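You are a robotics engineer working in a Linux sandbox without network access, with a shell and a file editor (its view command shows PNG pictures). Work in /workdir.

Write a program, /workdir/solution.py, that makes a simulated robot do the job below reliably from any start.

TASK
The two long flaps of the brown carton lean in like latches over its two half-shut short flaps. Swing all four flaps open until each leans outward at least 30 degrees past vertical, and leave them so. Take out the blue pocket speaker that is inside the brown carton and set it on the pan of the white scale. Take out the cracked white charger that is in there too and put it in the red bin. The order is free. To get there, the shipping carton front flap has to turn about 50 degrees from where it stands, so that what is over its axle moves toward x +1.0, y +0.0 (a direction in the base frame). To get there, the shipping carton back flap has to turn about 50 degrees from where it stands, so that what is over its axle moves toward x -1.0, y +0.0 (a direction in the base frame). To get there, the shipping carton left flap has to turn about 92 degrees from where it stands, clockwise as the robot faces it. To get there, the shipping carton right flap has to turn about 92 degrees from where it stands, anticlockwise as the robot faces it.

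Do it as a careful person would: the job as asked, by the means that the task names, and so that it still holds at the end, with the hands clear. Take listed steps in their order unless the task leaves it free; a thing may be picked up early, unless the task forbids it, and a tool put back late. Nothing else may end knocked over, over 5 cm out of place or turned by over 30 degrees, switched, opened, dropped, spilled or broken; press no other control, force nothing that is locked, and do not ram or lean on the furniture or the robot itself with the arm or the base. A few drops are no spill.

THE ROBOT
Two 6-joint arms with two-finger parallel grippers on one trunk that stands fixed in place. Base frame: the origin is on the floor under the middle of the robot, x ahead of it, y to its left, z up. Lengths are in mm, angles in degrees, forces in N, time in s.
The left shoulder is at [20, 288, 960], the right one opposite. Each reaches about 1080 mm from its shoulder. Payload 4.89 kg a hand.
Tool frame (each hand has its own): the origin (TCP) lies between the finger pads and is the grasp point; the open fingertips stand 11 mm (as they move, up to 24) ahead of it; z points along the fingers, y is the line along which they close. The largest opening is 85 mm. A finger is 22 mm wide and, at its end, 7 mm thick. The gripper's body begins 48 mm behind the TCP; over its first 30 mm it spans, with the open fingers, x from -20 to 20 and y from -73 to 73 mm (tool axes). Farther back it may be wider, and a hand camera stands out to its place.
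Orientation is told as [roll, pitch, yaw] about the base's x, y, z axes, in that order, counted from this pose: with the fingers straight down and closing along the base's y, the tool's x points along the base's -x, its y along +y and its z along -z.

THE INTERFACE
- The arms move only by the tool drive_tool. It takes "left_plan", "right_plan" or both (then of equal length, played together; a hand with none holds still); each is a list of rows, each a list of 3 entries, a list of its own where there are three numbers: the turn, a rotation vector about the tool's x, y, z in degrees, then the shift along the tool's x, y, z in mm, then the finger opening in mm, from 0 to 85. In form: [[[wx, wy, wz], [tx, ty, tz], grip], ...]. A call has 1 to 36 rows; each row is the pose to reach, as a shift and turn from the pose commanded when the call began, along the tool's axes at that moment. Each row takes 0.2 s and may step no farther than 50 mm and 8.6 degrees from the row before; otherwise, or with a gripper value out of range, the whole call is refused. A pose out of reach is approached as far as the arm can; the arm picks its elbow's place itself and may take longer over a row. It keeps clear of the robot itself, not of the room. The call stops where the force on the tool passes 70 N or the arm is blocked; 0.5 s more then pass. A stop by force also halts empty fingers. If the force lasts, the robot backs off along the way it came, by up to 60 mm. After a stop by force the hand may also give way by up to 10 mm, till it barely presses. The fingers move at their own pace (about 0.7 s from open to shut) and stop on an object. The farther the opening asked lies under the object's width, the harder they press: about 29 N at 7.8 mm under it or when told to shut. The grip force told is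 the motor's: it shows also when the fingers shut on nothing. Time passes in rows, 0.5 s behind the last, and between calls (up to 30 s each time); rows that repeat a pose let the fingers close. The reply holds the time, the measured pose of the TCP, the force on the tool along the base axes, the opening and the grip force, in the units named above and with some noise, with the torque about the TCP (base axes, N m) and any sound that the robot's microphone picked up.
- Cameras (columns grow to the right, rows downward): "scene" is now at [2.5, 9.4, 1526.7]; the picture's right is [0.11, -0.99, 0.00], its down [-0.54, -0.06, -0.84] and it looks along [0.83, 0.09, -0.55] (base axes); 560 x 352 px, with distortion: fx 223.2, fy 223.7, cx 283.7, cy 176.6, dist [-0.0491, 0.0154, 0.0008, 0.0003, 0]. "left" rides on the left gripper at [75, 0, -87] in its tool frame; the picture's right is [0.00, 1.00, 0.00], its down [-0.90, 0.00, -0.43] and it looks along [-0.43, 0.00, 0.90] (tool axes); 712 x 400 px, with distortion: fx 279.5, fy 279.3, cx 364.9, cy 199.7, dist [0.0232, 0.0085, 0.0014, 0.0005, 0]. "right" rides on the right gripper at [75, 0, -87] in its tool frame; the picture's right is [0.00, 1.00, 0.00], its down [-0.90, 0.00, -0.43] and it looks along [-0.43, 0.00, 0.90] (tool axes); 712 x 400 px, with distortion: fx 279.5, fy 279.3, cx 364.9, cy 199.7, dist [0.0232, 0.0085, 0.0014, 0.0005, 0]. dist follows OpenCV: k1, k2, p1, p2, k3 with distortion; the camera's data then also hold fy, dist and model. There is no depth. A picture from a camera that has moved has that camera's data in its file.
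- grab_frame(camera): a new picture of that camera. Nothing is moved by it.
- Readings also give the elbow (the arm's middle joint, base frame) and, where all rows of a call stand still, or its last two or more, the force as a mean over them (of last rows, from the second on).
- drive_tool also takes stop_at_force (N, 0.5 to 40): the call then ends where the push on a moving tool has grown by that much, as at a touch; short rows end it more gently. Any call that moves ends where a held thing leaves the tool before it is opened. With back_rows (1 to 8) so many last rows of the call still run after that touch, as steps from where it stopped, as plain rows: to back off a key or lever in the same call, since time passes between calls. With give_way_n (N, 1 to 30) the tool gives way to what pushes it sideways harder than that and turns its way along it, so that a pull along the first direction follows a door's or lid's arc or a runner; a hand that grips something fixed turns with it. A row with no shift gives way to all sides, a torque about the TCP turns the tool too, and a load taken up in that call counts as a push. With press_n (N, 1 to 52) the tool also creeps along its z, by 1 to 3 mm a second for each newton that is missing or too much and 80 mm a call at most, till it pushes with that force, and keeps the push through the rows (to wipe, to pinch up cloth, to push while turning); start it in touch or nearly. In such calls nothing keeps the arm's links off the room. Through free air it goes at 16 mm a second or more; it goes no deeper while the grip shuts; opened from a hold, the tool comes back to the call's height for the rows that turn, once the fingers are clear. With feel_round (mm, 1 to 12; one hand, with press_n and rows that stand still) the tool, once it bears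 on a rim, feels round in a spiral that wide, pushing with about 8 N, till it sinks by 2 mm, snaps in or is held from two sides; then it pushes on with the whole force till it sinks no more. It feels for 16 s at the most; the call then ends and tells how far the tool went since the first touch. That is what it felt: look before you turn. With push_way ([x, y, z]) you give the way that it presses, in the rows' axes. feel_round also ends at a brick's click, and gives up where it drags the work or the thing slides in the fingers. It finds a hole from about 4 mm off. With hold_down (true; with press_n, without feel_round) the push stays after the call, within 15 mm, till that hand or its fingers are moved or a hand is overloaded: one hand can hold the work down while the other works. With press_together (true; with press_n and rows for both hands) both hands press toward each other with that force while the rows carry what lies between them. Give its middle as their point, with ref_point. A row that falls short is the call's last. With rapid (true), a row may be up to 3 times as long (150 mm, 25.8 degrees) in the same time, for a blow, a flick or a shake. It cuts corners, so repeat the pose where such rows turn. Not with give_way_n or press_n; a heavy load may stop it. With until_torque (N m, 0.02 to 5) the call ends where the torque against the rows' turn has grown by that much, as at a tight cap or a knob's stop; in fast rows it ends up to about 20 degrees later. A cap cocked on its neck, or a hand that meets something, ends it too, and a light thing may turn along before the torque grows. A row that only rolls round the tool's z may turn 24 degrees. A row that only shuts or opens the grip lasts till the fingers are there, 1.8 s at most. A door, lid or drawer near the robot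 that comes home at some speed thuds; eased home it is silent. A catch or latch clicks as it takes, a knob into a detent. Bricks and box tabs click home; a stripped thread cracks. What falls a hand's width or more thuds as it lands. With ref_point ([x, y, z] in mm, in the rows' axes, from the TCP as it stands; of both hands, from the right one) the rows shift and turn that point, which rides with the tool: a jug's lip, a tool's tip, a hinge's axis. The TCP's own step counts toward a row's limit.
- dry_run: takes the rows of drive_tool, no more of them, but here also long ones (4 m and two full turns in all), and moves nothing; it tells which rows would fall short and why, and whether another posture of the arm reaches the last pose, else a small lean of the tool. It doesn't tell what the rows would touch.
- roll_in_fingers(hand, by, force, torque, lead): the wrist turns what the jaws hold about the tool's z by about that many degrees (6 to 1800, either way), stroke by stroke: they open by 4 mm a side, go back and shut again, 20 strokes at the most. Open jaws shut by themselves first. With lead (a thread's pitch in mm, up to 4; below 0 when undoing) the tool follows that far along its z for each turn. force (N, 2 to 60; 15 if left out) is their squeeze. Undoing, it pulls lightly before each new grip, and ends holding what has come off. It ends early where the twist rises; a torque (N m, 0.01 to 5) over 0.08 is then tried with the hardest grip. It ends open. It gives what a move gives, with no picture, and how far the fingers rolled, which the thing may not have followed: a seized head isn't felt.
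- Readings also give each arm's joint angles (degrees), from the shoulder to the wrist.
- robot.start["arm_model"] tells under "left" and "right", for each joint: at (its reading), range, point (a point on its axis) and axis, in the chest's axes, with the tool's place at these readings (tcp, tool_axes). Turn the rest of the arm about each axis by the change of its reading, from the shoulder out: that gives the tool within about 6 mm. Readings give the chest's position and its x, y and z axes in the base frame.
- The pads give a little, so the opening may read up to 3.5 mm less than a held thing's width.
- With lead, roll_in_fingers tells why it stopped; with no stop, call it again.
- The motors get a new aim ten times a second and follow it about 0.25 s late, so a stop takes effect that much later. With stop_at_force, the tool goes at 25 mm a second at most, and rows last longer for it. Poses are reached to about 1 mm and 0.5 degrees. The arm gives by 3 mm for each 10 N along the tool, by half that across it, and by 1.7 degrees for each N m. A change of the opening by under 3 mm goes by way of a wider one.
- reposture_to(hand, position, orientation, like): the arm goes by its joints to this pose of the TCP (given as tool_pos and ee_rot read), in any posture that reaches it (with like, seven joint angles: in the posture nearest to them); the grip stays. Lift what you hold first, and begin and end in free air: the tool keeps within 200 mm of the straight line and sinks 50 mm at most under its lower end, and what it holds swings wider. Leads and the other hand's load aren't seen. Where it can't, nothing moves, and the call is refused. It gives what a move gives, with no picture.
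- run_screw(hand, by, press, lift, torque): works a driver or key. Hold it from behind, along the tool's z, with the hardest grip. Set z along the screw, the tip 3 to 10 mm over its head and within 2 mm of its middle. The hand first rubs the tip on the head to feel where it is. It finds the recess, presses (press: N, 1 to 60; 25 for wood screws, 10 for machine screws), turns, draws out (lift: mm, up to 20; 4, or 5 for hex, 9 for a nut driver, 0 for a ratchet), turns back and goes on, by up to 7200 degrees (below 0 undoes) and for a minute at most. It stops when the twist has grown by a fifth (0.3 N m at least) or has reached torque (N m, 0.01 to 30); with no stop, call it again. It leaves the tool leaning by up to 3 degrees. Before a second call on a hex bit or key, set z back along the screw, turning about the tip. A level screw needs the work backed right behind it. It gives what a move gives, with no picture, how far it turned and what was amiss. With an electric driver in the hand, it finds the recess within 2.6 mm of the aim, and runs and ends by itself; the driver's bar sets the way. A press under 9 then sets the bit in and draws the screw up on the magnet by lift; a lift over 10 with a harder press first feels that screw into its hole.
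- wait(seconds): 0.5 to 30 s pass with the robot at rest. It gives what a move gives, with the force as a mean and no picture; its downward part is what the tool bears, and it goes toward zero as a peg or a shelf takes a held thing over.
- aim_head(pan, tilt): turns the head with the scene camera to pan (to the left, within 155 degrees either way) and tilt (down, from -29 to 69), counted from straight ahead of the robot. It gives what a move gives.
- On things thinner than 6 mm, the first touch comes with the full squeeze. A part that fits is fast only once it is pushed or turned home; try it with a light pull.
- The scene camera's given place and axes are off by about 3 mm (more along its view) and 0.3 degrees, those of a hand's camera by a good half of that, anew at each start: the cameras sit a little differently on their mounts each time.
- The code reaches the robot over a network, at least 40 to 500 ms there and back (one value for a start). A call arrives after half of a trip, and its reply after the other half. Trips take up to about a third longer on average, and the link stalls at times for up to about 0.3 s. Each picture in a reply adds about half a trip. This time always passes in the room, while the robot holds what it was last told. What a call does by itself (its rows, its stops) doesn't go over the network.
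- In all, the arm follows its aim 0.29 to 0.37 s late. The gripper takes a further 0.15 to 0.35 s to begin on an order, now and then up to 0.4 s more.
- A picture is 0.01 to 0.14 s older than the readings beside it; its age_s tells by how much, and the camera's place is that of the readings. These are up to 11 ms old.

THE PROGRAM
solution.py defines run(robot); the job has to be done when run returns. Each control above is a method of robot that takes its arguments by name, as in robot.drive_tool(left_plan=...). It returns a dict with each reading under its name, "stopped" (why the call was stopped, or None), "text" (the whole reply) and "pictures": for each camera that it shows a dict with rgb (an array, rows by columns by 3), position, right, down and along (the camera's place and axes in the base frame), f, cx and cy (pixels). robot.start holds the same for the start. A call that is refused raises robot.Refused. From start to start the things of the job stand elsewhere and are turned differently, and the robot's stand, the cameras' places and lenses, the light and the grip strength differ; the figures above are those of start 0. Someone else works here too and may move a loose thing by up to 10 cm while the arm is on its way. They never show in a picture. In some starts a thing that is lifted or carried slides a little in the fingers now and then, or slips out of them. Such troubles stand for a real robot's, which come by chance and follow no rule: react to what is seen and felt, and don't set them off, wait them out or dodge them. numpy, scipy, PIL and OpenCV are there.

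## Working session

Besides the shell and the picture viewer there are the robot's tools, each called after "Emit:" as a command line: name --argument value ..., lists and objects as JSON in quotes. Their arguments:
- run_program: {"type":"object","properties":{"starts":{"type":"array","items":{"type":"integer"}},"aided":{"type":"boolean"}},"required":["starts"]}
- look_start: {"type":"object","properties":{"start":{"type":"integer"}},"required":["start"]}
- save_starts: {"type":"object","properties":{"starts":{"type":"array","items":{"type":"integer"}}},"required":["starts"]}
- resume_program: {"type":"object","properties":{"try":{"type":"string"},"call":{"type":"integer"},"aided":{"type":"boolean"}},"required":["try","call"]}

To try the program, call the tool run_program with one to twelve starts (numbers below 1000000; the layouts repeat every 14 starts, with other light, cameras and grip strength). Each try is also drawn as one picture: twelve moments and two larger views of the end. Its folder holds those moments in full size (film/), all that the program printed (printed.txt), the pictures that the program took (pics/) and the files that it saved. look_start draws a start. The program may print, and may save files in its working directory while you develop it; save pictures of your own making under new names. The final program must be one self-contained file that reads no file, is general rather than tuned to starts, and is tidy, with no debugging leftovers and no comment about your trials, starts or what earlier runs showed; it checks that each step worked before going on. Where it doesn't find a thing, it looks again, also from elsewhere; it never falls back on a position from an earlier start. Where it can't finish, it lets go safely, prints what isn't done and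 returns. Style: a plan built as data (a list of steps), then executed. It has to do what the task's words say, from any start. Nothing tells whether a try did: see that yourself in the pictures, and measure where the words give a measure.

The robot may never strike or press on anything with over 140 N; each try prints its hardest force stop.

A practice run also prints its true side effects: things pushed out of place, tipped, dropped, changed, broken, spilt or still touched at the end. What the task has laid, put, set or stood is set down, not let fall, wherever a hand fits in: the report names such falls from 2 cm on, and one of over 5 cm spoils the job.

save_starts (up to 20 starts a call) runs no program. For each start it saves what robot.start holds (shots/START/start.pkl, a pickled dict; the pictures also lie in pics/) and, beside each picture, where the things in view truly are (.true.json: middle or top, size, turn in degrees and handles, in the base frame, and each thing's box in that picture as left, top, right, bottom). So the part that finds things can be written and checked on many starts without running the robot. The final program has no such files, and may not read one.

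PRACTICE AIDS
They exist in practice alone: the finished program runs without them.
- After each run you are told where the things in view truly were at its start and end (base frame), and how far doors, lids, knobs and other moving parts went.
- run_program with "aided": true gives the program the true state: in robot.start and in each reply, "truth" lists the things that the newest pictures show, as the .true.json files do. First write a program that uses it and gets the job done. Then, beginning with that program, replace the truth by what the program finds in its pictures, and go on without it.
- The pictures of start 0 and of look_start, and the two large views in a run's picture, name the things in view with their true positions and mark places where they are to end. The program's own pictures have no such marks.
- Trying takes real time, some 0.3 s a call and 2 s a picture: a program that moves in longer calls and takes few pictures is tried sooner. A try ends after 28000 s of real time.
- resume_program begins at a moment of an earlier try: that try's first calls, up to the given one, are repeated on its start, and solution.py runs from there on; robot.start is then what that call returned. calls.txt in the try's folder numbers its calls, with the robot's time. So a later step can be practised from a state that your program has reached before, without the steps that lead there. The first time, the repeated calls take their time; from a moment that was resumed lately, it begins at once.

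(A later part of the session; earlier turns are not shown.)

```bash
cd /workdir; for d in $(ls -d runs/* | tail -6); do echo $d; grep -v '^ ' $d/printed.txt | sed 's/np.float64//g' | cut -c1-200; done
```

```text
runs/005_start11
choose charger Hold(hand='left', tilt=(0.0), shift=0.0) [682. 310. 899.  -0.   0.  90.] True
gripped 46.0 39.0
place [ 686. -110.  911.    0.    0.    0.]
touched True [ 0.3 -0.8 -1.7]
choose charger Hold(hand='right', tilt=(-5.0), shift=0.0) [ 687. -111.  911.    5.    0.    0.] False
moved Block(x=(754.9986292564075), y=(-55.84292834206445), z=878.0, yaw=1.0, size=(52.0, 46.0, 26.0))
choose charger Hold(hand='right', tilt=(-5.0), shift=0.0) [754. -62. 910.   5.  24.   1.] False
gripped 50.8 39.1
interrupted stopped in row 8 (right hand): the held thing left the tool; the commanded pose is now the measured one
choose charger Hold(hand='right', tilt=(-5.0), shift=0.0) [755. -56. 910.   5.  24.   1.] False
gripped 50.6 39.8
place [ 605. -352.  897.    5.    1.   14.]
touched True [ 0.5  0.  11.2]
choose speaker Hold(hand='left', tilt=(0.0), shift=0.0) [682. 190. 909.   0.   0. -90.] False
gripped 67.9 39.9
place [ 696. -100.  921.    0.    0.    0.]
touched True [-0.6 -1.4  1.4]
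cpu 5.2                                                                                                                                                                                                 
runs/005_start12
choose charger Hold(hand='left', tilt=(-5.0), shift=0.0) [800. 321. 899.   0.   5.  90.] True
gripped 46.1 26.6
place [766. -73. 911.   0.   5.  90.]
touched True [-0.3  0.4  1.1]
choose charger Hold(hand='right', tilt=(-5.0), shift=0.0) [765. -73. 911.   0.   5.  90.] False
gripped 46.0 26.7
place [ 688. -361.  897.    4.   -4.  -45.]
touched True [ 0.9 -1.1 -0.1]
choose speaker Hold(hand='left', tilt=(0.0), shift=24.0) [800. 226. 909.   0.   0. -90.] False
gripped 68.0 27.1
place [778. -87. 921.   0.   0.   0.]
touched True [ 0.1 -1.   0.6]
cpu 4.3                                                                                                                                                                                                 
runs/005_start19
choose charger Hold(hand='left', tilt=(0.0), shift=0.0) [750. 357. 899.  -0.   0.  90.] True
gripped 46.0 27.8
place [754. -63. 911.   0.   0.   0.]
touched True [-1.1  1.8  2.3]
choose charger Hold(hand='right', tilt=(-5.0), shift=0.0) [752. -61. 911.   5.   0.   0.] False
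gripped 46.0 27.8
place [ 655. -362.  897.    5.   -1.  -16.]
touched True [ 0.8 -0.4 -1.9]
choose speaker Hold(hand='left', tilt=(0.0), shift=0.0) [750. 237. 909.   0.   0. -90.] False
gripped 68.0 27.8
place [764. -53. 921.   0.   0.   0.]
touched True [ 3.2 -0.5  0.2]
cpu 4.1                                                                                                                                                                                                 
runs/005_start2
choose charger Hold(hand='left', tilt=(-5.0), shift=0.0) [788. 358. 899.   0.   5.  90.] True
gripped 46.1 43.1
place [792. -36. 911.   0.   5.  90.]
touched True [0.4 0.9 0.1]
choose charger Hold(hand='right', tilt=(-5.0), shift=0.0) [793. -34. 911.   0.   5.  90.] False
gripped 45.9 43.9
place [ 709. -317.  897.    5.    1.   13.]
touched True [0.3 0.9 0.3]
choose speaker Hold(hand='left', tilt=(0.0), shift=0.0) [788. 239. 909.   0.   0. -90.] False
gripped 67.9 43.9
place [802. -50. 921.   0.   0.   0.]
touched True [-0.9  0.   1.1]
cpu 4.0                                                                                                                                                                                                 
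runs/005_start3
choose charger Hold(hand='left', tilt=(-5.0), shift=0.0) [830. 304. 899.   0.   5.  90.] True
gripped 46.2 34.0
place [796. -63. 911.   3.   4.  60.]
touched True [-1.   0.9  2.5]
choose charger Hold(hand='right', tilt=(-10.0), shift=0.0) [795. -63. 911.   5.   9.  60.] False
gripped 46.1 33.0
place [ 737. -431.  897.   10.    1.    3.]
touched True [1.1 0.2 6.2]
choose speaker Hold(hand='left', tilt=(10.0), shift=-24.0) [830. 210. 908.  -0. -10.  90.] False
gripped 68.1 33.8
place [827. -82. 920.   7.  -7. 135.]
touched True [-0.  -0.5  1.1]
cpu 4.5                                                                                                                                                                                                 
runs/005_start8
choose charger Hold(hand='left', tilt=(5.0), shift=0.0) [850. 417. 899.  -0.  -5.  90.] True
cpu 3.5                                                                                                                                                                                                 
Traceback (most recent call last):
<run_path>.Stuck: there is no room to take the charger
```

```bash
cd /workdir; cat > tools/chroma.py <<'E'
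import pickle,cv2,numpy as np,glob
rows=[]
for d in sorted(glob.glob('runs/005*')):
    S=pickle.load(open(d+'/shots.pkl','rb'))['shots']
    r=[s for s in S if s['cam']=='right' and s['by'][1] in('look','pick_up')]
    if len(r)<4: continue
    row=[]
    for s in (r[1],r[3]):
        im=s['pic']['rgb'][40:340,200:530]; L=np.log(cv2.GaussianBlur(im.astype(np.float32),(0,0),1.2)+4)
        m=(L[...,0]+L[...,2])/2-L[...,1]; m-=np.median(m)
        row+=[im[...,::-1],cv2.cvtColor(np.clip(128+m*1500,0,255).astype(np.uint8),cv2.COLOR_GRAY2BGR)]
    rows.append(np.hstack(row))
cv2.imwrite('view/a.png',np.vstack(rows))
E
python3 tools/chroma.py
```

```text
(no output)
```

View /workdir/view/a.png

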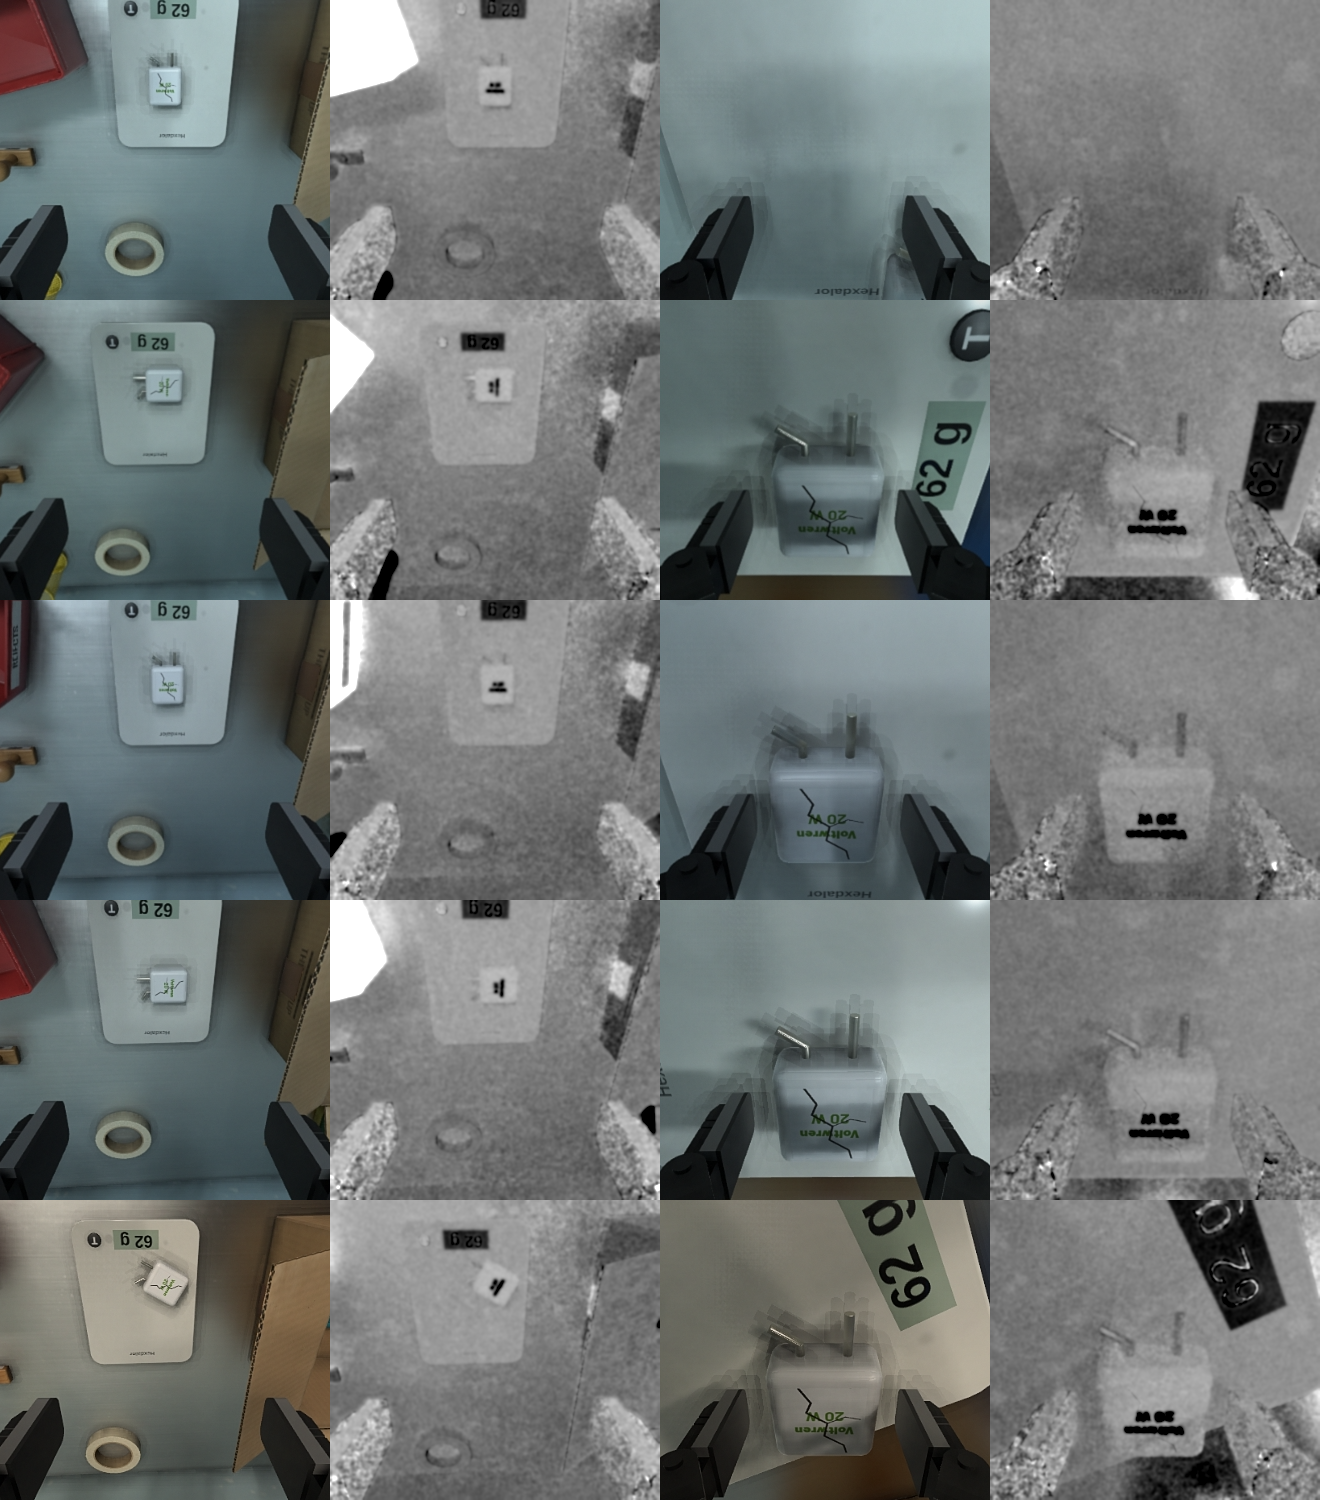

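```bash
cd /workdir && ls -la . parts tools runs 2>/dev/null && cat parts/10_head.py parts/20_arm.py
```

```text
.:
total 72
drwxr-xr-x  9 agent agent  4096 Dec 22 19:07 .
drwxr-xr-x 22 root  root   4096 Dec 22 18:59 ..
drwxr-xr-x  2 agent agent  4096 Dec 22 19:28 parts
drwxr-xr-x  2 agent agent  4096 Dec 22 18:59 pics
drwxr-xr-x 11 agent agent  4096 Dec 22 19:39 runs
drwxr-xr-x 16 agent agent  4096 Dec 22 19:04 shots
-rw-r--r--  1 agent agent 34077 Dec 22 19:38 solution.py
drwxr-xr-x  3 agent agent  4096 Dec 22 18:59 start0
drwxr-xr-x  2 agent agent  4096 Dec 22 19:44 tools
drwxr-xr-x  2 agent agent  4096 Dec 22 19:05 view

parts:
total 56
drwxr-xr-x 2 agent agent  4096 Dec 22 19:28 .
drwxr-xr-x 9 agent agent  4096 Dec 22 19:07 ..
-rw-r--r-- 1 agent agent  4801 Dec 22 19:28 10_head.py
-rw-r--r-- 1 agent agent 10022 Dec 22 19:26 20_arm.py
-rw-r--r-- 1 agent agent  1071 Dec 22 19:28 30_truth.py
-rw-r--r-- 1 agent agent  7010 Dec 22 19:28 40_plan.py
-rw-r--r-- 1 agent agent  9717 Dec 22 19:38 50_job.py
-rw-r--r-- 1 agent agent  1456 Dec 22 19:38 90_dev.py

runs:
total 44
drwxr-xr-x 11 agent agent 4096 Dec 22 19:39 .
drwxr-xr-x  9 agent agent 4096 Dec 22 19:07 ..
drwxr-xr-x  4 agent agent 4096 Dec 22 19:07 002_start0
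drwxr-xr-x  4 agent agent 4096 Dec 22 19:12 003_start0
drwxr-xr-x  4 agent agent 4096 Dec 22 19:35 004_start4
drwxr-xr-x  4 agent agent 4096 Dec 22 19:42 005_start11
drwxr-xr-x  4 agent agent 4096 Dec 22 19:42 005_start12
drwxr-xr-x  4 agent agent 4096 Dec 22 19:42 005_start19
drwxr-xr-x  4 agent agent 4096 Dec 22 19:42 005_start2
drwxr-xr-x  4 agent agent 4096 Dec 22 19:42 005_start3
drwxr-xr-x  4 agent agent 4096 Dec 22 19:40 005_start8

tools:
total 44
drwxr-xr-x 2 agent agent 4096 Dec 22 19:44 .
drwxr-xr-x 9 agent agent 4096 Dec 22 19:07 ..
-rw-r--r-- 1 agent agent  621 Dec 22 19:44 chroma.py
-rw-r--r-- 1 agent agent 4158 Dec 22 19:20 geo0.py
-rw-r--r-- 1 agent agent 1192 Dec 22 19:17 handshape.py
-rw-r--r-- 1 agent agent 1964 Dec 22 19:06 kin.py
-rw-r--r-- 1 agent agent  701 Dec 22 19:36 sheet.py
-rw-r--r-- 1 agent agent  852 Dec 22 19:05 summ.py
-rw-r--r-- 1 agent agent  995 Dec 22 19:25 testfar.py
-rw-r--r-- 1 agent agent 1872 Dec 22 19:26 testplan.py
"""Open the carton's four flaps, put the charger in the red bin and the speaker on the scale.

Lengths are in mm and angles in degrees, in the base frame. A hand pose is
[x, y, z, lean_x, lean_y, spin]: the fingers point down, spun about the vertical and then leaned
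toward x and y. The job is the list PLAN at the end of the file.
"""
import itertools
from dataclasses import dataclass, replace

import cv2
import numpy as np
from scipy.spatial.transform import Rotation

UP = np.array([0.0, 0.0, 1.0])
HAND_DOWN = np.diag([-1.0, 1.0, -1.0])
OTHER = {"left": "right", "right": "left"}

# ---------------------------------------------------------------- sizes of the things

BENCH_Z = 860.0
CARTON_SIZE, CARTON_FLOOR = (230.0, 310.0, 170.0), 6.0
SCALE_SIZE, PAN_SIZE, PAN_SHIFT = (220.0, 170.0, 18.0), (140.0, 146.0), 18.0
SCALE_BUTTON = (-86.0, -55.0, 18.0)
BIN_SIZE, BIN_WALL, BIN_FLOOR = (235.0, 150.0, 125.0), 7.0, 4.0
THING_SIZE = {"speaker": (108.0, 68.0, 46.0), "charger": (52.0, 46.0, 26.0)}
PRONGS = {"speaker": 0.0, "charger": 18.0}
FLAP_LENGTH = 112.0
FLAP_AIM, FLAP_ENOUGH = 57.0, 42.0


@dataclass(frozen=True)
class Flap:
    bearing: float      # the way it opens, from the carton's x
    out: float          # its hinge, from the carton's middle
    height: float       # its hinge, over the bench
    half_width: float
    ajar: float         # its angle past vertical before it is opened


FLAPS = {
    "back": Flap(180, 113, 175, 155, -3),
    "front": Flap(0, 113, 175, 155, -3),
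    "right": Flap(90, 153, 170, 110, -45),
    "left": Flap(-90, 153, 170, 110, -45),
}


class Stuck(Exception):
    """A step cannot be finished."""


class Interrupted(Exception):
    """A move was stopped, or the held thing left the hand."""


# ---------------------------------------------------------------- geometry

def heading(angle):
    angle = np.radians(angle)
    return np.stack([np.cos(angle), np.sin(angle), np.zeros_like(angle)], axis=-1)


def wrapped(angle, period=360.0):
    return (angle + period / 2) % period - period / 2


@dataclass(frozen=True)
class Block:
    """An upright box: the middle of its underside, its turn and its size."""
    x: float
    y: float
    z: float
    yaw: float
    size: tuple

    @property
    def foot(self):
        return np.array([self.x, self.y, self.z])

    @property
    def top(self):
        return self.z + self.size[2]

    @property
    def axes(self):
        return np.column_stack([heading(self.yaw), heading(self.yaw + 90), UP])

    def to_base(self, points):
        return np.asarray(points) @ self.axes.T + self.foot

    def to_own(self, points):
        return (np.asarray(points) - self.foot) @ self.axes

    def covers(self, points, margin=0.0):
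        own = np.abs(self.to_own(points)[..., :2])
        return (own <= np.array(self.size[:2]) / 2 + margin).all(axis=-1)

    def corners(self):
        return self.to_base(np.array(list(itertools.product((-.5, .5), (-.5, .5), (0, 1)))) * self.size)

    def solid(self, slack=0.0):
        return self.foot + UP * self.size[2] / 2, self.axes, np.array(self.size) / 2, slack

    def walls(self, thickness):
        middle, axes, half, _ = self.solid()
        return [(middle + sign * (half[k] - thickness / 2) * axes[:, k], axes,
                 np.where(np.arange(3) == k, thickness / 2, half), 0.0)
                for k in (0, 1) for sign in (-1, 1)]


def flap_frame(carton, flap, angle):
    """The middle of a flap's hinge, the way outward, along the hinge, and up the flap."""
    outward = heading(carton.yaw + flap.bearing)
    hinge = carton.foot + flap.out * outward + flap.height * UP
    angle = np.radians(angle)
    return hinge, outward, np.cross(UP, outward), np.sin(angle) * outward + np.cos(angle) * UP


def flap_solid(carton, flap, angle):
    hinge, _, along, up = flap_frame(carton, flap, angle)
    return (hinge + up * FLAP_LENGTH / 2, np.column_stack([np.cross(along, up), along, up]),
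            np.array([2.0, flap.half_width, FLAP_LENGTH / 2]), 0.0)


def pan_of(scale):
    x, y, _ = scale.to_base([PAN_SHIFT, 0, 0])
    return Block(x, y, scale.top, scale.yaw, (*PAN_SIZE, 0.0))


def gaps(points, radii, solids):
    """For each set of balls, its least distance from the solids (middle, axes, half size, slack)."""
    points = points.astype(np.float32)
    least = np.full(points.shape[:-1], np.inf, np.float32)
    for middle, axes, half, slack in solids:
        over = np.abs((points - np.float32(middle)) @ np.float32(axes)) - np.float32(half)
        outside = np.maximum(over, 0)
        inside = np.minimum(np.maximum(np.maximum(over[..., 0], over[..., 1]), over[..., 2]), 0)
        least = np.minimum(least, np.sqrt(np.einsum("...i,...i", outside, outside)) + inside + slack)
    return (least - radii).min(axis=-1)


# ---------------------------------------------------------------- the arms

def tool_axes(poses):
    poses = np.atleast_2d(poses)
    zero = np.zeros(len(poses))
    lean = Rotation.from_rotvec(np.column_stack([poses[:, 4], -poses[:, 3], zero]), degrees=True)
    spin = Rotation.from_rotvec(np.column_stack([zero, zero, poses[:, 5]]), degrees=True)
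    return lean.as_matrix() @ spin.as_matrix() @ HAND_DOWN


def fingertip(opening):
    """How far the fingertips stand ahead of the TCP."""
    return 11 + 13 * (1 - (min(max(opening, 0), 85) / 85) ** 2.5)


def hand_balls(opening):
    """Balls (x, y, z, radius; tool frame) that outline the fingers, the body and the camera."""
    tip, half = fingertip(opening), opening / 2
    finger = [(half + 4, tip - 4, 4), (half + 6, tip - 14, 5), (half + 6, tip - 28, 6),
              (half + 25, tip - 50, 7), (56 + 0.13 * opening, -62 - 0.27 * opening, 7)]
    balls = [(x, side * y, z, r) for side in (-1, 1) for x in (-7, 7) for y, z, r in finger]
    balls += [(0, y, -75, 20) for y in (-22, 0, 22)] + [(0, 0, z, 39) for z in (-115, -145, -175)]
    balls += [(-48, y, z, 6) for y in (-14, 14) for z in (-91, -116)] + [(52, 0, -115, 7)]
    balls += [(x, y, z, 4) for y in (-9, 9) for x, z in ((70, -95), (86, -88), (93, -104), (77, -112))]
    return np.array(balls, float)


def densify(waypoints, step, turn=7.0):
    """Poses through the waypoints in short steps; each waypoint comes twice, so no corner is cut."""
    path = []
    for a, b in zip(waypoints, waypoints[1:]):
        swing = np.hypot(*(b - a)[3:5]) + abs(b[5] - a[5])
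        count = int(np.ceil(max(np.linalg.norm(b[:3] - a[:3]) / step, swing / turn, 1)))
        path += [a + (b - a) * k / count for k in range(1, count + 1)] + [b]


def raised(pose, by):
    return pose + np.array([0, 0, by, 0, 0, 0])


class Arm:
    """The reach and the outline of one arm, elbow up."""
    LINK_RADIUS, SPARE_REACH, TWIST_LIMIT = 40.0, 5.0, 168.0

    def __init__(self, hand, start):
        model = start["arm_model"][hand]
        joints = np.array(model["point"]) + start["chest position"]
        across = np.array(model["axis"][1])
        planar = joints - np.outer(joints @ across, across)
        self.side = 1 if hand == "left" else -1
        self.base = joints[0]
        self.upper, self.fore = (np.linalg.norm(planar[b] - planar[a]) for a, b in ((1, 3), (3, 4)))
        self.offset = abs((joints[5] - joints[0]) @ across)
        self.wrist_width = abs((joints[5] - joints[4]) @ across)
        to_tcp = np.array(model["tcp"]) - model["point"][5]
        self.wrist_length, self.tool = (abs(to_tcp @ model["axis"][k]) for k in (5, 6))

    def posture(self, poses):
        """For each pose: the reach to spare, the last joint's angle and balls along the links."""
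        axes = tool_axes(poses)
        x, z = axes[:, :, 0], axes[:, :, 2]
        neck = poses[:, :3] - self.tool * z
        dx, dy = (neck - self.base)[:, :2].T
        bearing = np.degrees(np.arctan2(dy, dx) + self.side * np.arcsin(np.minimum(self.offset / np.hypot(dx, dy), 1)))
        ahead, across = heading(bearing), heading(bearing + 90)
        link = np.cross(z, across)
        link /= np.linalg.norm(link, axis=1, keepdims=True)
        wrist = neck - self.wrist_length * link
        out, up = ((wrist - self.base) * ahead).sum(axis=1), wrist[:, 2] - self.base[2]
        span = np.hypot(out, up)
        bend = np.arccos(np.clip((self.upper ** 2 + span ** 2 - self.fore ** 2) / (2 * self.upper * span), -1, 1))
        rise = (np.arctan2(up, out) + bend)[:, None]
        elbow = self.base + self.upper * (np.cos(rise) * ahead + np.sin(rise) * UP)
        twist = np.degrees(np.arctan2((np.cross(link, x) * z).sum(axis=1), -(link * x).sum(axis=1)))
        twist += 360 * np.round((poses[:, 5] - bearing - twist) / 360)
        forearm_end = wrist + self.wrist_width * self.side * across
        balls = [neck + t * z for t in (-20, 10, 40)] + [wrist + t * link for t in (-15, 20, 60)]
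        balls += [wrist + t * self.side * across for t in (30, 60, 90, 120, 147)]
        balls += [forearm_end + t * (elbow - forearm_end) for t in np.arange(0.08, 1, 0.08)]
        return self.upper + self.fore - self.SPARE_REACH - span, twist, np.stack(balls, axis=1)

    def outline(self, poses, opening):
        """Balls round the arm and its hand at each pose, and their radii."""
        links, hand = self.posture(poses)[2], hand_balls(opening)
        placed = poses[:, None, :3] + hand[:, :3] @ tool_axes(poses).transpose(0, 2, 1)
        return np.concatenate([links, placed], axis=1), np.r_[np.full(links.shape[1], self.LINK_RADIUS), hand[:, 3]]

    def clearance(self, poses, opening, solids):
        """The room that each pose leaves round the arm; -inf where it cannot be reached."""
        spare, twist, _ = self.posture(poses)
        reached = (spare >= 3) & (np.abs(twist) <= self.TWIST_LIMIT)
        room = np.full(len(poses), -np.inf)
        if reached.any():
            room[reached] = gaps(*self.outline(poses[reached], opening), solids)
        return room

    def first_reached(self, trials, spare):
        """Of each row of trial poses, the first with that much reach to spare."""
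        short = self.posture(trials.reshape(-1, 6))[0].reshape(trials.shape[:2]) - spare
        return trials[np.arange(len(trials)), np.minimum(short, 0).argmax(axis=1)]

    def drawn_in(self, poses):
        """The poses, each drawn back toward the robot as far as it takes to reach it."""
        poses = poses.copy()
        short = self.posture(poses)[0] < 0
        if short.any():
            back = np.outer(np.arange(0.0, 300.0, 1.5), [1, 0, 0, 0, 0, 0])
            poses[short] = self.first_reached(poses[short, None] - back, 0.0)
        return poses

    def leaned(self, pose, pivot):
        """The pose, leaned outward about the point `pivot` ahead of the TCP until it is well in reach."""
        centre = pose[:3] + pivot * tool_axes(pose)[0, :, 2]
        outward = centre[:2] - self.base[:2]
        trials = np.repeat(pose[None], 61, axis=0)
        trials[:, 3:5] += np.outer(np.arange(61.0), outward / np.linalg.norm(outward))
        trials[:, :3] = centre - pivot * tool_axes(trials)[:, :, 2]
        return self.first_reached(trials[None], 15.0)[0]


class Body:
    """The robot, moved by poses in the base frame."""
    TRAVEL_Z = 1185.0

    def __init__(self, robot):
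        self.robot, self.reading = robot, robot.start
        self.arms = {hand: Arm(hand, robot.start) for hand in OTHER}
        self.grip = {hand: 85.0 for hand in OTHER}

    def axes(self, hand):
        return Rotation.from_euler("xyz", self.reading[hand + "_ee_rot"], degrees=True).as_matrix() @ HAND_DOWN

    def pose(self, hand):
        axes, joints = self.axes(hand), self.reading[hand + "_joint angles"]
        z = axes[:, 2]
        lean = np.degrees(np.arctan2(np.hypot(*z[:2]), -z[2])) * z[:2] / max(np.hypot(*z[:2]), 1e-9)
        spun = tool_axes(np.r_[0, 0, 0, lean, 0])[0].T @ axes
        roughly = self.arms[hand].side * (joints[6] - joints[0])
        spin = roughly + wrapped(-np.degrees(np.arctan2(spun[1, 0], spun[0, 0])) - roughly)
        return np.r_[self.reading[hand + "_tool_pos"], lean, spin]

    def opening(self, hand):
        return self.reading[hand + "_grip_width"]

    def drive(self, hand, path, **options):
        """Follow a path; gives the reason if it was stopped."""
        for first in range(0, len(path), 36):
            part, here, axes = path[first:first + 36], self.pose(hand)[:3], self.axes(hand)
            turns = Rotation.from_matrix(axes.T @ tool_axes(part)).as_rotvec(degrees=True)
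            rows = [[turn.tolist(), shift.tolist(), float(self.grip[hand])]
                    for turn, shift in zip(turns, (part[:, :3] - here) @ axes)]
            self.reading = self.robot.drive_tool(**{hand + "_plan": rows}, **options)
            if self.reading["stopped"]:
                return self.reading["stopped"]
        return None

    def path_to(self, hand, waypoints, step):
        here = self.pose(hand)
        path = self.arms[hand].drawn_in(densify([here, *waypoints], step, turn=6.0))
        return np.array([pose for a, b in zip([here, *path], path) for pose in densify([a, b], 44.0)[:-1]])

    def move(self, hand, *waypoints, step=35.0):
        reason = self.drive(hand, self.path_to(hand, waypoints, step))
        if reason:
            raise Interrupted(reason)

    def feel(self, hand, *waypoints, force=5.0, step=4.0):
        """Move slowly; tells whether something ended the move."""
        return self.drive(hand, self.path_to(hand, waypoints, step), stop_at_force=force) is not None

    def travel(self, hand, pose, step=35.0):
        """Go up clear of everything on the bench, across, and down to the pose."""
        ends = [raised(end, max(self.TRAVEL_Z - end[2], 0)) for end in (self.pose(hand), pose)]
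        self.move(hand, *ends, pose, step=step)

    def rise(self, hand, step=25.0):
        here = self.pose(hand)
        if here[2] < self.TRAVEL_Z - 5:
            self.move(hand, raised(here, self.TRAVEL_Z - here[2]), step=step)

    def set_grip(self, hand, opening):
        self.grip[hand] = opening
        self.reading = self.robot.drive_tool(**{hand + "_plan": [[[0, 0, 0], [0, 0, 0], float(opening)]] * 3})

    def park(self, hand):
        self.travel(hand, np.array([430.0, self.arms[hand].base[1], 1300.0, 0.0, 0.0, 0.0]))

    def point_at(self, hand, target, distance, spin=0.0, lean=(0.0, 0.0)):
        """Aim the fingers, and so the camera, at a target from a distance."""
        pose = np.r_[target, lean, spin]
        pose[:3] -= distance * tool_axes(pose)[0, :, 2]
        self.travel(hand, self.arms[hand].leaned(pose, distance))

    def view(self, camera):
        picture = self.robot.grab_frame(camera=camera)["pictures"][camera]
        return View(picture, [self.arms[hand].outline(self.pose(hand)[None], self.opening(hand)) for hand in OTHER])
```

```bash
cd /workdir && cat parts/30_truth.py parts/40_plan.py parts/90_dev.py
```

```text
class View:
    def __init__(self, picture, outlines): self.picture=picture; self.truth=dict(TRUTH); self.now=NOW[0]
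TRUTH={}; NOW=[[]]
def _t(n,key='centre'): return TRUTH.get((n,key))
def find_carton(view,flaps,guess=None):
    p=_t('shipping carton back flap')['pivot']; return Block(p[0]+113,p[1],860,0,CARTON_SIZE)
def flap_angle(view,carton,flaps,name): return _t(f'shipping carton {name} flap')['now']
def find_scale(view,guess=None):
    p=_t('parcel scale pan','top'); return Block(p['top'][0]-18,p['top'][1],860,p['yaw']+90,SCALE_SIZE)
def find_bin(view,guess=None):
    p=_t('reject bin','top') or _t('reject bin')
    if p is None: s=find_scale(view); return Block(s.x-50,s.y-280,860,0,BIN_SIZE)
    c=p.get('top') or p['centre']; return Block(c[0],c[1],860,p['yaw']+90,BIN_SIZE)
def find_thing(view,name,job):
    p=_t({'speaker':'pocket speaker','charger':'cracked wall charger'}[name])
    if p is None: return None
    c=np.array(p['centre'])+heading(p['yaw']+90)*PRONGS[name]/2
    return Block(c[0],c[1],p['foot_top_z'][0],p['yaw']+90,THING_SIZE[name])
# ---------------------------------------------------------------- choosing how to grip and where to set down

AMPLE_ROOM, GOOD_ROOM, TIGHT_ROOM = 22.0, 9.0, 3.0
SPINS = np.arange(-210.0, 211.0, 15.0)


@dataclass(frozen=True)
class Hold:
    """How a hand holds a thing: tilted and shifted toward the hand camera's side, along the thing."""
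    hand: str
    tilt: float
    shift: float


def grip_depth(size):
    return min(0.54 * size[2], 20.0)


def open_width(size):
    return min(size[1] + 20.0, 85.0)


def hold_poses(size, spots, tilt, shift, roll=0.0):
    """The hand's poses on a thing that stands at the spots (x, y, z, the hand's spin)."""
    camera_side, sideways = -heading(spots[:, 3]), heading(spots[:, 3] + 90)
    depth = grip_depth(size)
    pads = spots[:, :3] + shift * camera_side + (size[2] - depth / 2) * UP
    poses = np.column_stack([pads, (tilt * camera_side + roll * sideways)[:, :2], spots[:, 3]])
    poses[:, :3] -= (fingertip(size[1]) - depth / 2) * tool_axes(poses)[:, :, 2]
    return poses


def spots_in(place, alongs, acrosses, spins):
    points = place.to_base([(a, b, 0) for a in alongs for b in acrosses])
    return np.array([(*point, spin) for point in points for spin in spins])


def rim_points(name, size, spots):
    """Points round the top of a thing at each spot, with room for prongs at either end."""
    length, width = size[0] / 2, size[1] / 2
    own = [(a * length, b * width) for a in (-1, 0, 1) for b in (-1, 1)]
    own += [(a * (length + PRONGS[name]), b * 9.0) for a in (-1, 1) for b in (-1, 1)]
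    return np.stack([spots[:, :3] + a * heading(spots[:, 3]) + b * heading(spots[:, 3] + 90) + size[2] * UP
                     for a, b in own], axis=1)


class Planner:
    """Rates grips and spots for one thing by the room that they leave round the arm."""

    def __init__(self, arms, name, thing, solids, least):
        self.arms, self.name, self.thing, self.size = arms, name, thing, thing.size
        self.solids, self.least = solids, least

    def holds(self, hand):
        spare = self.size[0] / 2 - 30
        shifts = (0.0, -spare, spare) if spare > 10 else (0.0,)
        return [Hold(hand, tilt, shift) for tilt in np.arange(-25.0, 26.0, 5.0) for shift in shifts]

    def room(self, hold, spots, roll=0.0):
        poses = hold_poses(self.size, spots, hold.tilt, hold.shift, roll)
        return np.minimum(self.arms[hold.hand].clearance(poses, open_width(self.size), self.solids), AMPLE_ROOM)

    def room_above(self, hold, pose):
        arm = self.arms[hold.hand]
        path = arm.drawn_in(densify([pose, raised(pose, Body.TRAVEL_Z - pose[2])], 20.0))
        return min(gaps(*arm.outline(path, open_width(self.size)), self.solids).min(), AMPLE_ROOM)

    def spot_scores(self, hold, spots, costs):
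        thing_room = gaps(rim_points(self.name, self.size, spots), 0.0, self.solids)
        room = np.minimum(self.room(hold, spots), thing_room)
        return np.where(room >= self.least, room - costs, -np.inf)

    def best_spot(self, hold, spots, costs):
        """The score of the best spot to set the thing down with this hold, the hand's pose and the spot."""
        scores, best = self.spot_scores(hold, spots, costs), (-np.inf, None, None)
        for k in np.argsort(-scores)[:12]:
            if scores[k] <= best[0]:
                break
            pose = hold_poses(self.size, spots[k:k + 1], hold.tilt, hold.shift)[0]
            above = self.room_above(hold, pose)
            if above >= self.least and min(scores[k], above - costs[k]) > best[0]:
                best = min(scores[k], above - costs[k]), pose, spots[k]
        return best

    def best_grasp(self, hold):
        """The score and the pose of the best way to take the thing with this hold."""
        spots = np.array([(*self.thing.foot, wrapped(self.thing.yaw, 180) + turn) for turn in (-180, 0, 180)])
        best = (-np.inf, None)
        for roll in (0.0, -8.0, 8.0, -16.0, 16.0, -24.0, 24.0):
            cost = 0.5 * abs(roll) + 0.02 * np.abs(spots[:, 3])
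            scores = self.room(hold, spots, roll)
            for k in np.flatnonzero((scores >= self.least) & (scores - cost > best[0])):
                pose = hold_poses(self.size, spots[k:k + 1], hold.tilt, hold.shift, roll)[0]
                room = min(scores[k], self.room_above(hold, pose))
                if room >= self.least and room - cost[k] > best[0]:
                    best = room - cost[k], pose
        return best

    def best_hold(self, hand, spots, costs):
        """The score, the hold and the grasp pose that serve best to bring the thing to one of the spots."""
        best = (-np.inf, None, None)
        rated = [(0.1 * abs(hold.tilt) + 0.1 * abs(hold.shift), hold) for hold in self.holds(hand)]
        for cost, hold in sorted(rated, key=lambda pair: pair[0]):
            grasp_score, grasp = self.best_grasp(hold)
            if grasp is not None and grasp_score + AMPLE_ROOM - costs.min() - cost > best[0]:
                score = grasp_score + self.best_spot(hold, spots, costs)[0] - cost
                if score > best[0]:
                    best = score, hold, grasp
        return best

    def relay_costs(self, hand, spots, goal_spots, goal_costs):
        """What each spot costs the hand that is to take the thing on from there to its goal."""
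        best = np.full(len(spots), -np.inf)
        for hold in self.holds(hand):
            onward = self.spot_scores(hold, goal_spots, goal_costs).max()
            for turn in (-360, -180, 0, 180, 360) if np.isfinite(onward) else ():
                room = self.room(hold, spots + (0, 0, 0, turn))
                best = np.maximum(best, np.where(room >= self.least, room + onward, -np.inf))
        return best.max() - best if np.isfinite(best.max()) else np.full(len(spots), np.inf)


def bin_spots(red_bin):
    floor = replace(red_bin, z=red_bin.z + BIN_FLOOR)
    spins = [spin for spin in wrapped(red_bin.yaw, 15) + SPINS]
    spots = spots_in(floor, (-15, 0, 15), np.arange(-20, 21, 4), spins)
    return spots, 0.05 * np.abs(floor.to_own(spots[:, :3])[:, 0]) + 0.005 * np.abs(spots[:, 3])


def pan_spots(scale, size):
    """Spots that leave the whole thing on the pan."""
    pan = pan_of(scale)
    spots = spots_in(pan, (-24, -12, 0, 12), (-12, 0, 12), wrapped(pan.yaw, 15) + SPINS)
    whole = [pan.covers(Block(*spot, size).corners(), -3.0).all() for spot in spots]
    spots = spots[whole]
    return spots, 0.15 * np.linalg.norm(spots[:, :3] - pan.foot, axis=1) + 0.005 * np.abs(spots[:, 3])


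def relay_spots(scale, size):
    """Spots on the scale, clear of its button, where one hand can leave a thing for the other."""
    pan = pan_of(scale)
    spots = spots_in(pan, (-48, -30, -10), (-10, 15, 38), wrapped(pan.yaw, 15) + SPINS)
    button = scale.to_base(SCALE_BUTTON)
    spots = spots[[not Block(*spot, size).covers(button, 30.0) for spot in spots]]
    return spots, 0.1 * np.linalg.norm(spots[:, :3] - pan.foot, axis=1) + 0.005 * np.abs(spots[:, 3])




# ---- development wrapper
import pickle as _pk, sys as _sys, traceback as _tb, time as _tm
_run=run
class _Rec:
    def __init__(s,r): s.r=r; s.start=r.start; s.shots=[]; s.n=0; s.last=r.start; s.note(r.start)
    def note(s,d):
        if 'TRUTH' in globals():
            for t in d.get('truth') or []: TRUTH[(t['name'],'top' if 'top' in t else 'centre')]=t
    def __getattr__(s,k):
        def call(**kw):
            d=getattr(s.r,k)(**kw); s.n+=1; s.note(d)
            f=_sys._getframe(1); names=[]
            while f and len(names)<5: names.append(f.f_code.co_name); f=f.f_back
            if k=='grab_frame':
                s.shots.append(dict(call=s.n,cam=kw['camera'],pic=d['pictures'][kw['camera']],truth=d.get('truth'),by=names,reading={a:b for a,b in s.last.items() if a not in('pictures','truth','arm_model')}))
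            elif 'time' in d:
                s.last=d; h='left' if 'left_plan' in kw else 'right'
                print(' ',s.n,d['time'],'/'.join(names[1:4]),h,d[h+'_tool_pos'],d[h+'_ee_rot'],'F',d[h+'_ft_force'],'g',d[h+'_grip_width'],d['stopped'] or '',[l for l in d['text'].split('\n') if 'sound' in l or 'hear' in l or 'short' in l] or '')
            return d
        return call
def run(robot):
    r=_Rec(robot)
    try: _run(r)
    finally:
        _pk.dump(dict(start={k:v for k,v in robot.start.items() if k!='pictures'},shots=r.shots),open('shots.pkl','wb')); print(('cpu %.1f'%_tm.process_time()).ljust(1500))
```

```bash
cd /workdir && cat parts/50_job.py
```

```text
# ---------------------------------------------------------------- the job

class Job:
    """What is known of the bench, and the steps of the plan."""

    def __init__(self, robot):
        self.body = Body(robot)
        self.carton = self.scale = self.bin = None
        self.flaps = {name: flap.ajar for name, flap in FLAPS.items()}
        self.things = {}
        self.at_work = None

    def solids(self, but=None):
        """Everything that an arm has to keep clear of; surfaces to stand things on get some slack."""
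        bench = Block(self.carton.x, 0, BENCH_Z - 100, 0, (3000, 3000, 100))
        solids = [bench.solid(15), self.scale.solid(15), *self.carton.walls(4), *self.bin.walls(BIN_WALL)]
        solids += [flap_solid(self.carton, FLAPS[name], angle) for name, angle in self.flaps.items()]
        return solids + [thing.solid() for name, thing in self.things.items() if name != but]

    def use(self, hand):
        """Give the space over the bench to this hand."""
        if self.at_work == OTHER[hand]:
            self.body.park(self.at_work)
        self.at_work = hand

    def look(self, hand, target, distance, spin=0.0, lean=(0.0, 0.0)):
        self.use(hand)
        self.body.point_at(hand, np.asarray(target, float), distance, spin, lean)
        if self.body.grip[hand] < 85:
            self.body.set_grip(hand, 85.0)
        return self.body.view(hand)

    # ------------------------------------------------------------ finding the carton, the scale and the bin

    def survey(self):
        for hand in OTHER:
            self.body.park(hand)
        view = self.body.view("scene")
        self.carton = find_carton(view, self.flaps)
        self.scale, self.bin = find_scale(view), find_bin(view)
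        self.look_at_goals()
        self.look_at_carton(0.0)

    def look_at_goals(self):
        view = self.look("right", (self.scale.foot + self.bin.foot) / 2, 400.0)
        self.scale, self.bin = find_scale(view, self.scale), find_bin(view, self.bin)

    def look_at_carton(self, spin):
        view = self.look("left", self.carton.foot + 150 * UP, 260.0, self.carton.yaw + spin)
        self.carton = find_carton(view, self.flaps, self.carton)
        return view

    # ------------------------------------------------------------ the flaps

    def open_flaps(self, *names):
        for _ in range(3):
            for name in names:
                if self.flaps[name] < FLAP_ENOUGH:
                    self.push_flap(name)
            self.measure_flaps(names)
            if all(self.flaps[name] >= FLAP_ENOUGH for name in names):
                return
        raise Stuck("the flaps do not stay open")

    def measure_flaps(self, names):
        view = self.look_at_carton(-90.0 if FLAPS[names[0]].bearing % 180 == 0 else 0.0)
        for name in names:
            self.flaps[name] = flap_angle(view, self.carton, self.flaps, name)

    def push_flap(self, name):
        """Dip the shut fingers in behind the flap's edge and sweep it outward along its arc."""
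        self.use("left")
        flap, arm = FLAPS[name], self.body.arms["left"]
        spin = self.carton.yaw + (0.0 if flap.bearing % 180 == 0 else -90.0)

        def pushing(angle, lean):
            hinge, outward, _, up = flap_frame(self.carton, flap, angle)
            touch = hinge + (FLAP_LENGTH * up - 28 * UP if angle < 0 else (FLAP_LENGTH - 28) * up)
            inner_face = np.cross(np.cross(outward, UP), up)
            pose = np.r_[touch, lean * heading(self.carton.yaw)[:2], spin]
            axes = tool_axes(pose)[0]
            pose[:3] += (2 + np.abs(inner_face @ axes) @ (11, 7, 0)) * inner_face - fingertip(0) * axes[:, 2]
            return pose

        angles = np.linspace(min(self.flaps[name], flap.ajar), FLAP_AIM, 24)
        for lean in range(0, 50, 5):
            sweep = np.array([pushing(angle, lean) for angle in angles])
            if arm.posture(sweep)[0].min() > 25:
                break
        inward = np.r_[-heading(self.carton.yaw + flap.bearing), 0, 0, 0]
        entry = sweep[0] + 28 * inward
        self.body.grip["left"] = 0.0
        self.body.travel("left", raised(entry, 55))
        if not self.body.feel("left", entry, force=6.0, step=5.0):
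            self.body.drive("left", np.vstack([densify([entry, sweep[0]], 8.0), sweep, sweep[-1:]]), stop_at_force=6.0)
            self.flaps[name] = FLAP_AIM
        self.body.move("left", raised(self.body.pose("left"), 35) + 10 * inward)

    # ------------------------------------------------------------ the things

    def hand_for(self, point):
        return "left" if point[1] > (self.carton.y + self.scale.y) / 2 else "right"

    def locate(self, name):
        known = self.things.get(name)
        target = known.foot if known else self.carton.foot
        hand = self.hand_for(target)
        view = self.look(hand, target, 330.0, self.carton.yaw - 90.0 if hand == "left" else 0.0)
        for other in THING_SIZE:
            thing = find_thing(view, other, self)
            if thing:
                self.things[other] = thing

    def arrived(self, name, goal):
        thing = self.things[name]
        if goal == "bin":
            return bool(self.bin.covers(thing.foot, -15.0))
        return bool(pan_of(self.scale).covers(thing.corners(), 6.0).all())

    def spots(self, planner, goal, hand, relay):
        spots, costs = bin_spots(self.bin) if goal == "bin" else pan_spots(self.scale, planner.size)
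        if not relay:
            return spots, costs
        between, between_costs = relay_spots(self.scale, planner.size)
        return between, between_costs + planner.relay_costs(OTHER[hand], between, spots, costs)

    def choose(self, name, goal):
        """The hold and the grasp pose for the next move, and whether it ends with the other hand's taking over."""
        thing = self.things[name]
        first = self.hand_for(thing.foot)
        routes = [(first, False), (OTHER[first], False)]
        if not self.scale.covers(thing.foot):
            routes.append((first, True))
        for least in (GOOD_ROOM, TIGHT_ROOM):
            planner = Planner(self.body.arms, name, thing, self.solids(but=name), least)
            for hand, relay in routes:
                _, hold, grasp = planner.best_hold(hand, *self.spots(planner, goal, hand, relay))
                if hold:
                    return hold, grasp, relay
        raise Stuck(f"there is no room to take the {name}")

    def bring(self, name, goal):
        for _ in range(8):
            self.locate(name)
            if self.arrived(name, goal):
                return
            hold, grasp, relay = self.choose(name, goal)
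            print("choose", name, hold, grasp.round(), relay)
            try:
                if self.pick_up(name, hold, grasp):
                    self.set_down(name, goal, hold, relay)
            except Interrupted as reason:
                print("interrupted", reason)
                self.things[name] = replace(self.things[name], **dict(zip("xy", self.body.pose(hold.hand))))
                self.body.set_grip(hold.hand, open_width(self.things[name].size))
                self.body.rise(hold.hand)
        raise Stuck(f"the {name} did not get there")

    def pick_up(self, name, hold, grasp):
        body, hand, thing = self.body, hold.hand, self.things[name]
        self.use(hand)
        body.grip[hand] = open_width(thing.size)
        body.travel(hand, raised(grasp, 110))
        seen = find_thing(body.view(hand), name, self)
        body.move(hand, raised(grasp, 40), step=20.0)
        if seen is None or np.linalg.norm(seen.foot - thing.foot) > 8:
            body.rise(hand)
            return False
        if body.feel(hand, grasp, step=5.0):
            body.rise(hand)
            return False
        seen = find_thing(body.view(hand), name, self)
        if seen is None or np.linalg.norm(seen.foot - thing.foot) > 8:
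            print("moved", seen)
            body.rise(hand)
            return False
        body.set_grip(hand, 0.0)
        print("gripped", body.opening(hand), body.reading[hand + "_grip_force"])
        if abs(body.opening(hand) - thing.size[1]) > 6:
            raise Interrupted("missed")
        body.rise(hand)
        return True

    def set_down(self, name, goal, hold, relay):
        body, hand, thing = self.body, hold.hand, self.things[name]
        for least in (GOOD_ROOM, TIGHT_ROOM):
            planner = Planner(body.arms, name, thing, self.solids(but=name), least)
            _, pose, spot = planner.best_spot(hold, *self.spots(planner, goal, hand, relay))
            if pose is not None:
                break
        print("place", pose.round())
        body.travel(hand, raised(pose, 170), step=25.0)
        for camera in ("scene", hand):
            body.view(camera)
        body.move(hand, raised(pose, 25), step=20.0)
        touched = body.feel(hand, raised(pose, -8), force=4.0, step=2.5)
        print("touched", touched, (body.pose(hand) - pose)[:3].round(1))
        body.set_grip(hand, open_width(thing.size))
        self.things[name] = Block(*spot, thing.size)
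        body.rise(hand)

    def clear_hands(self):
        for hand in OTHER:
            self.body.park(hand)


PLAN = [
    ("find the carton, the scale and the bin", Job.survey, ()),
    ("open the long flaps", Job.open_flaps, ("back", "front")),
    ("open the short flaps", Job.open_flaps, ("right", "left")),
    ("put the charger in the bin", Job.bring, ("charger", "bin")),
    ("set the speaker on the scale", Job.bring, ("speaker", "scale")),
    ("clear the hands", Job.clear_hands, ()),
]


def run(robot):
    job = Job(robot)
    for words, step, arguments in PLAN:
        step(job, *arguments)
```

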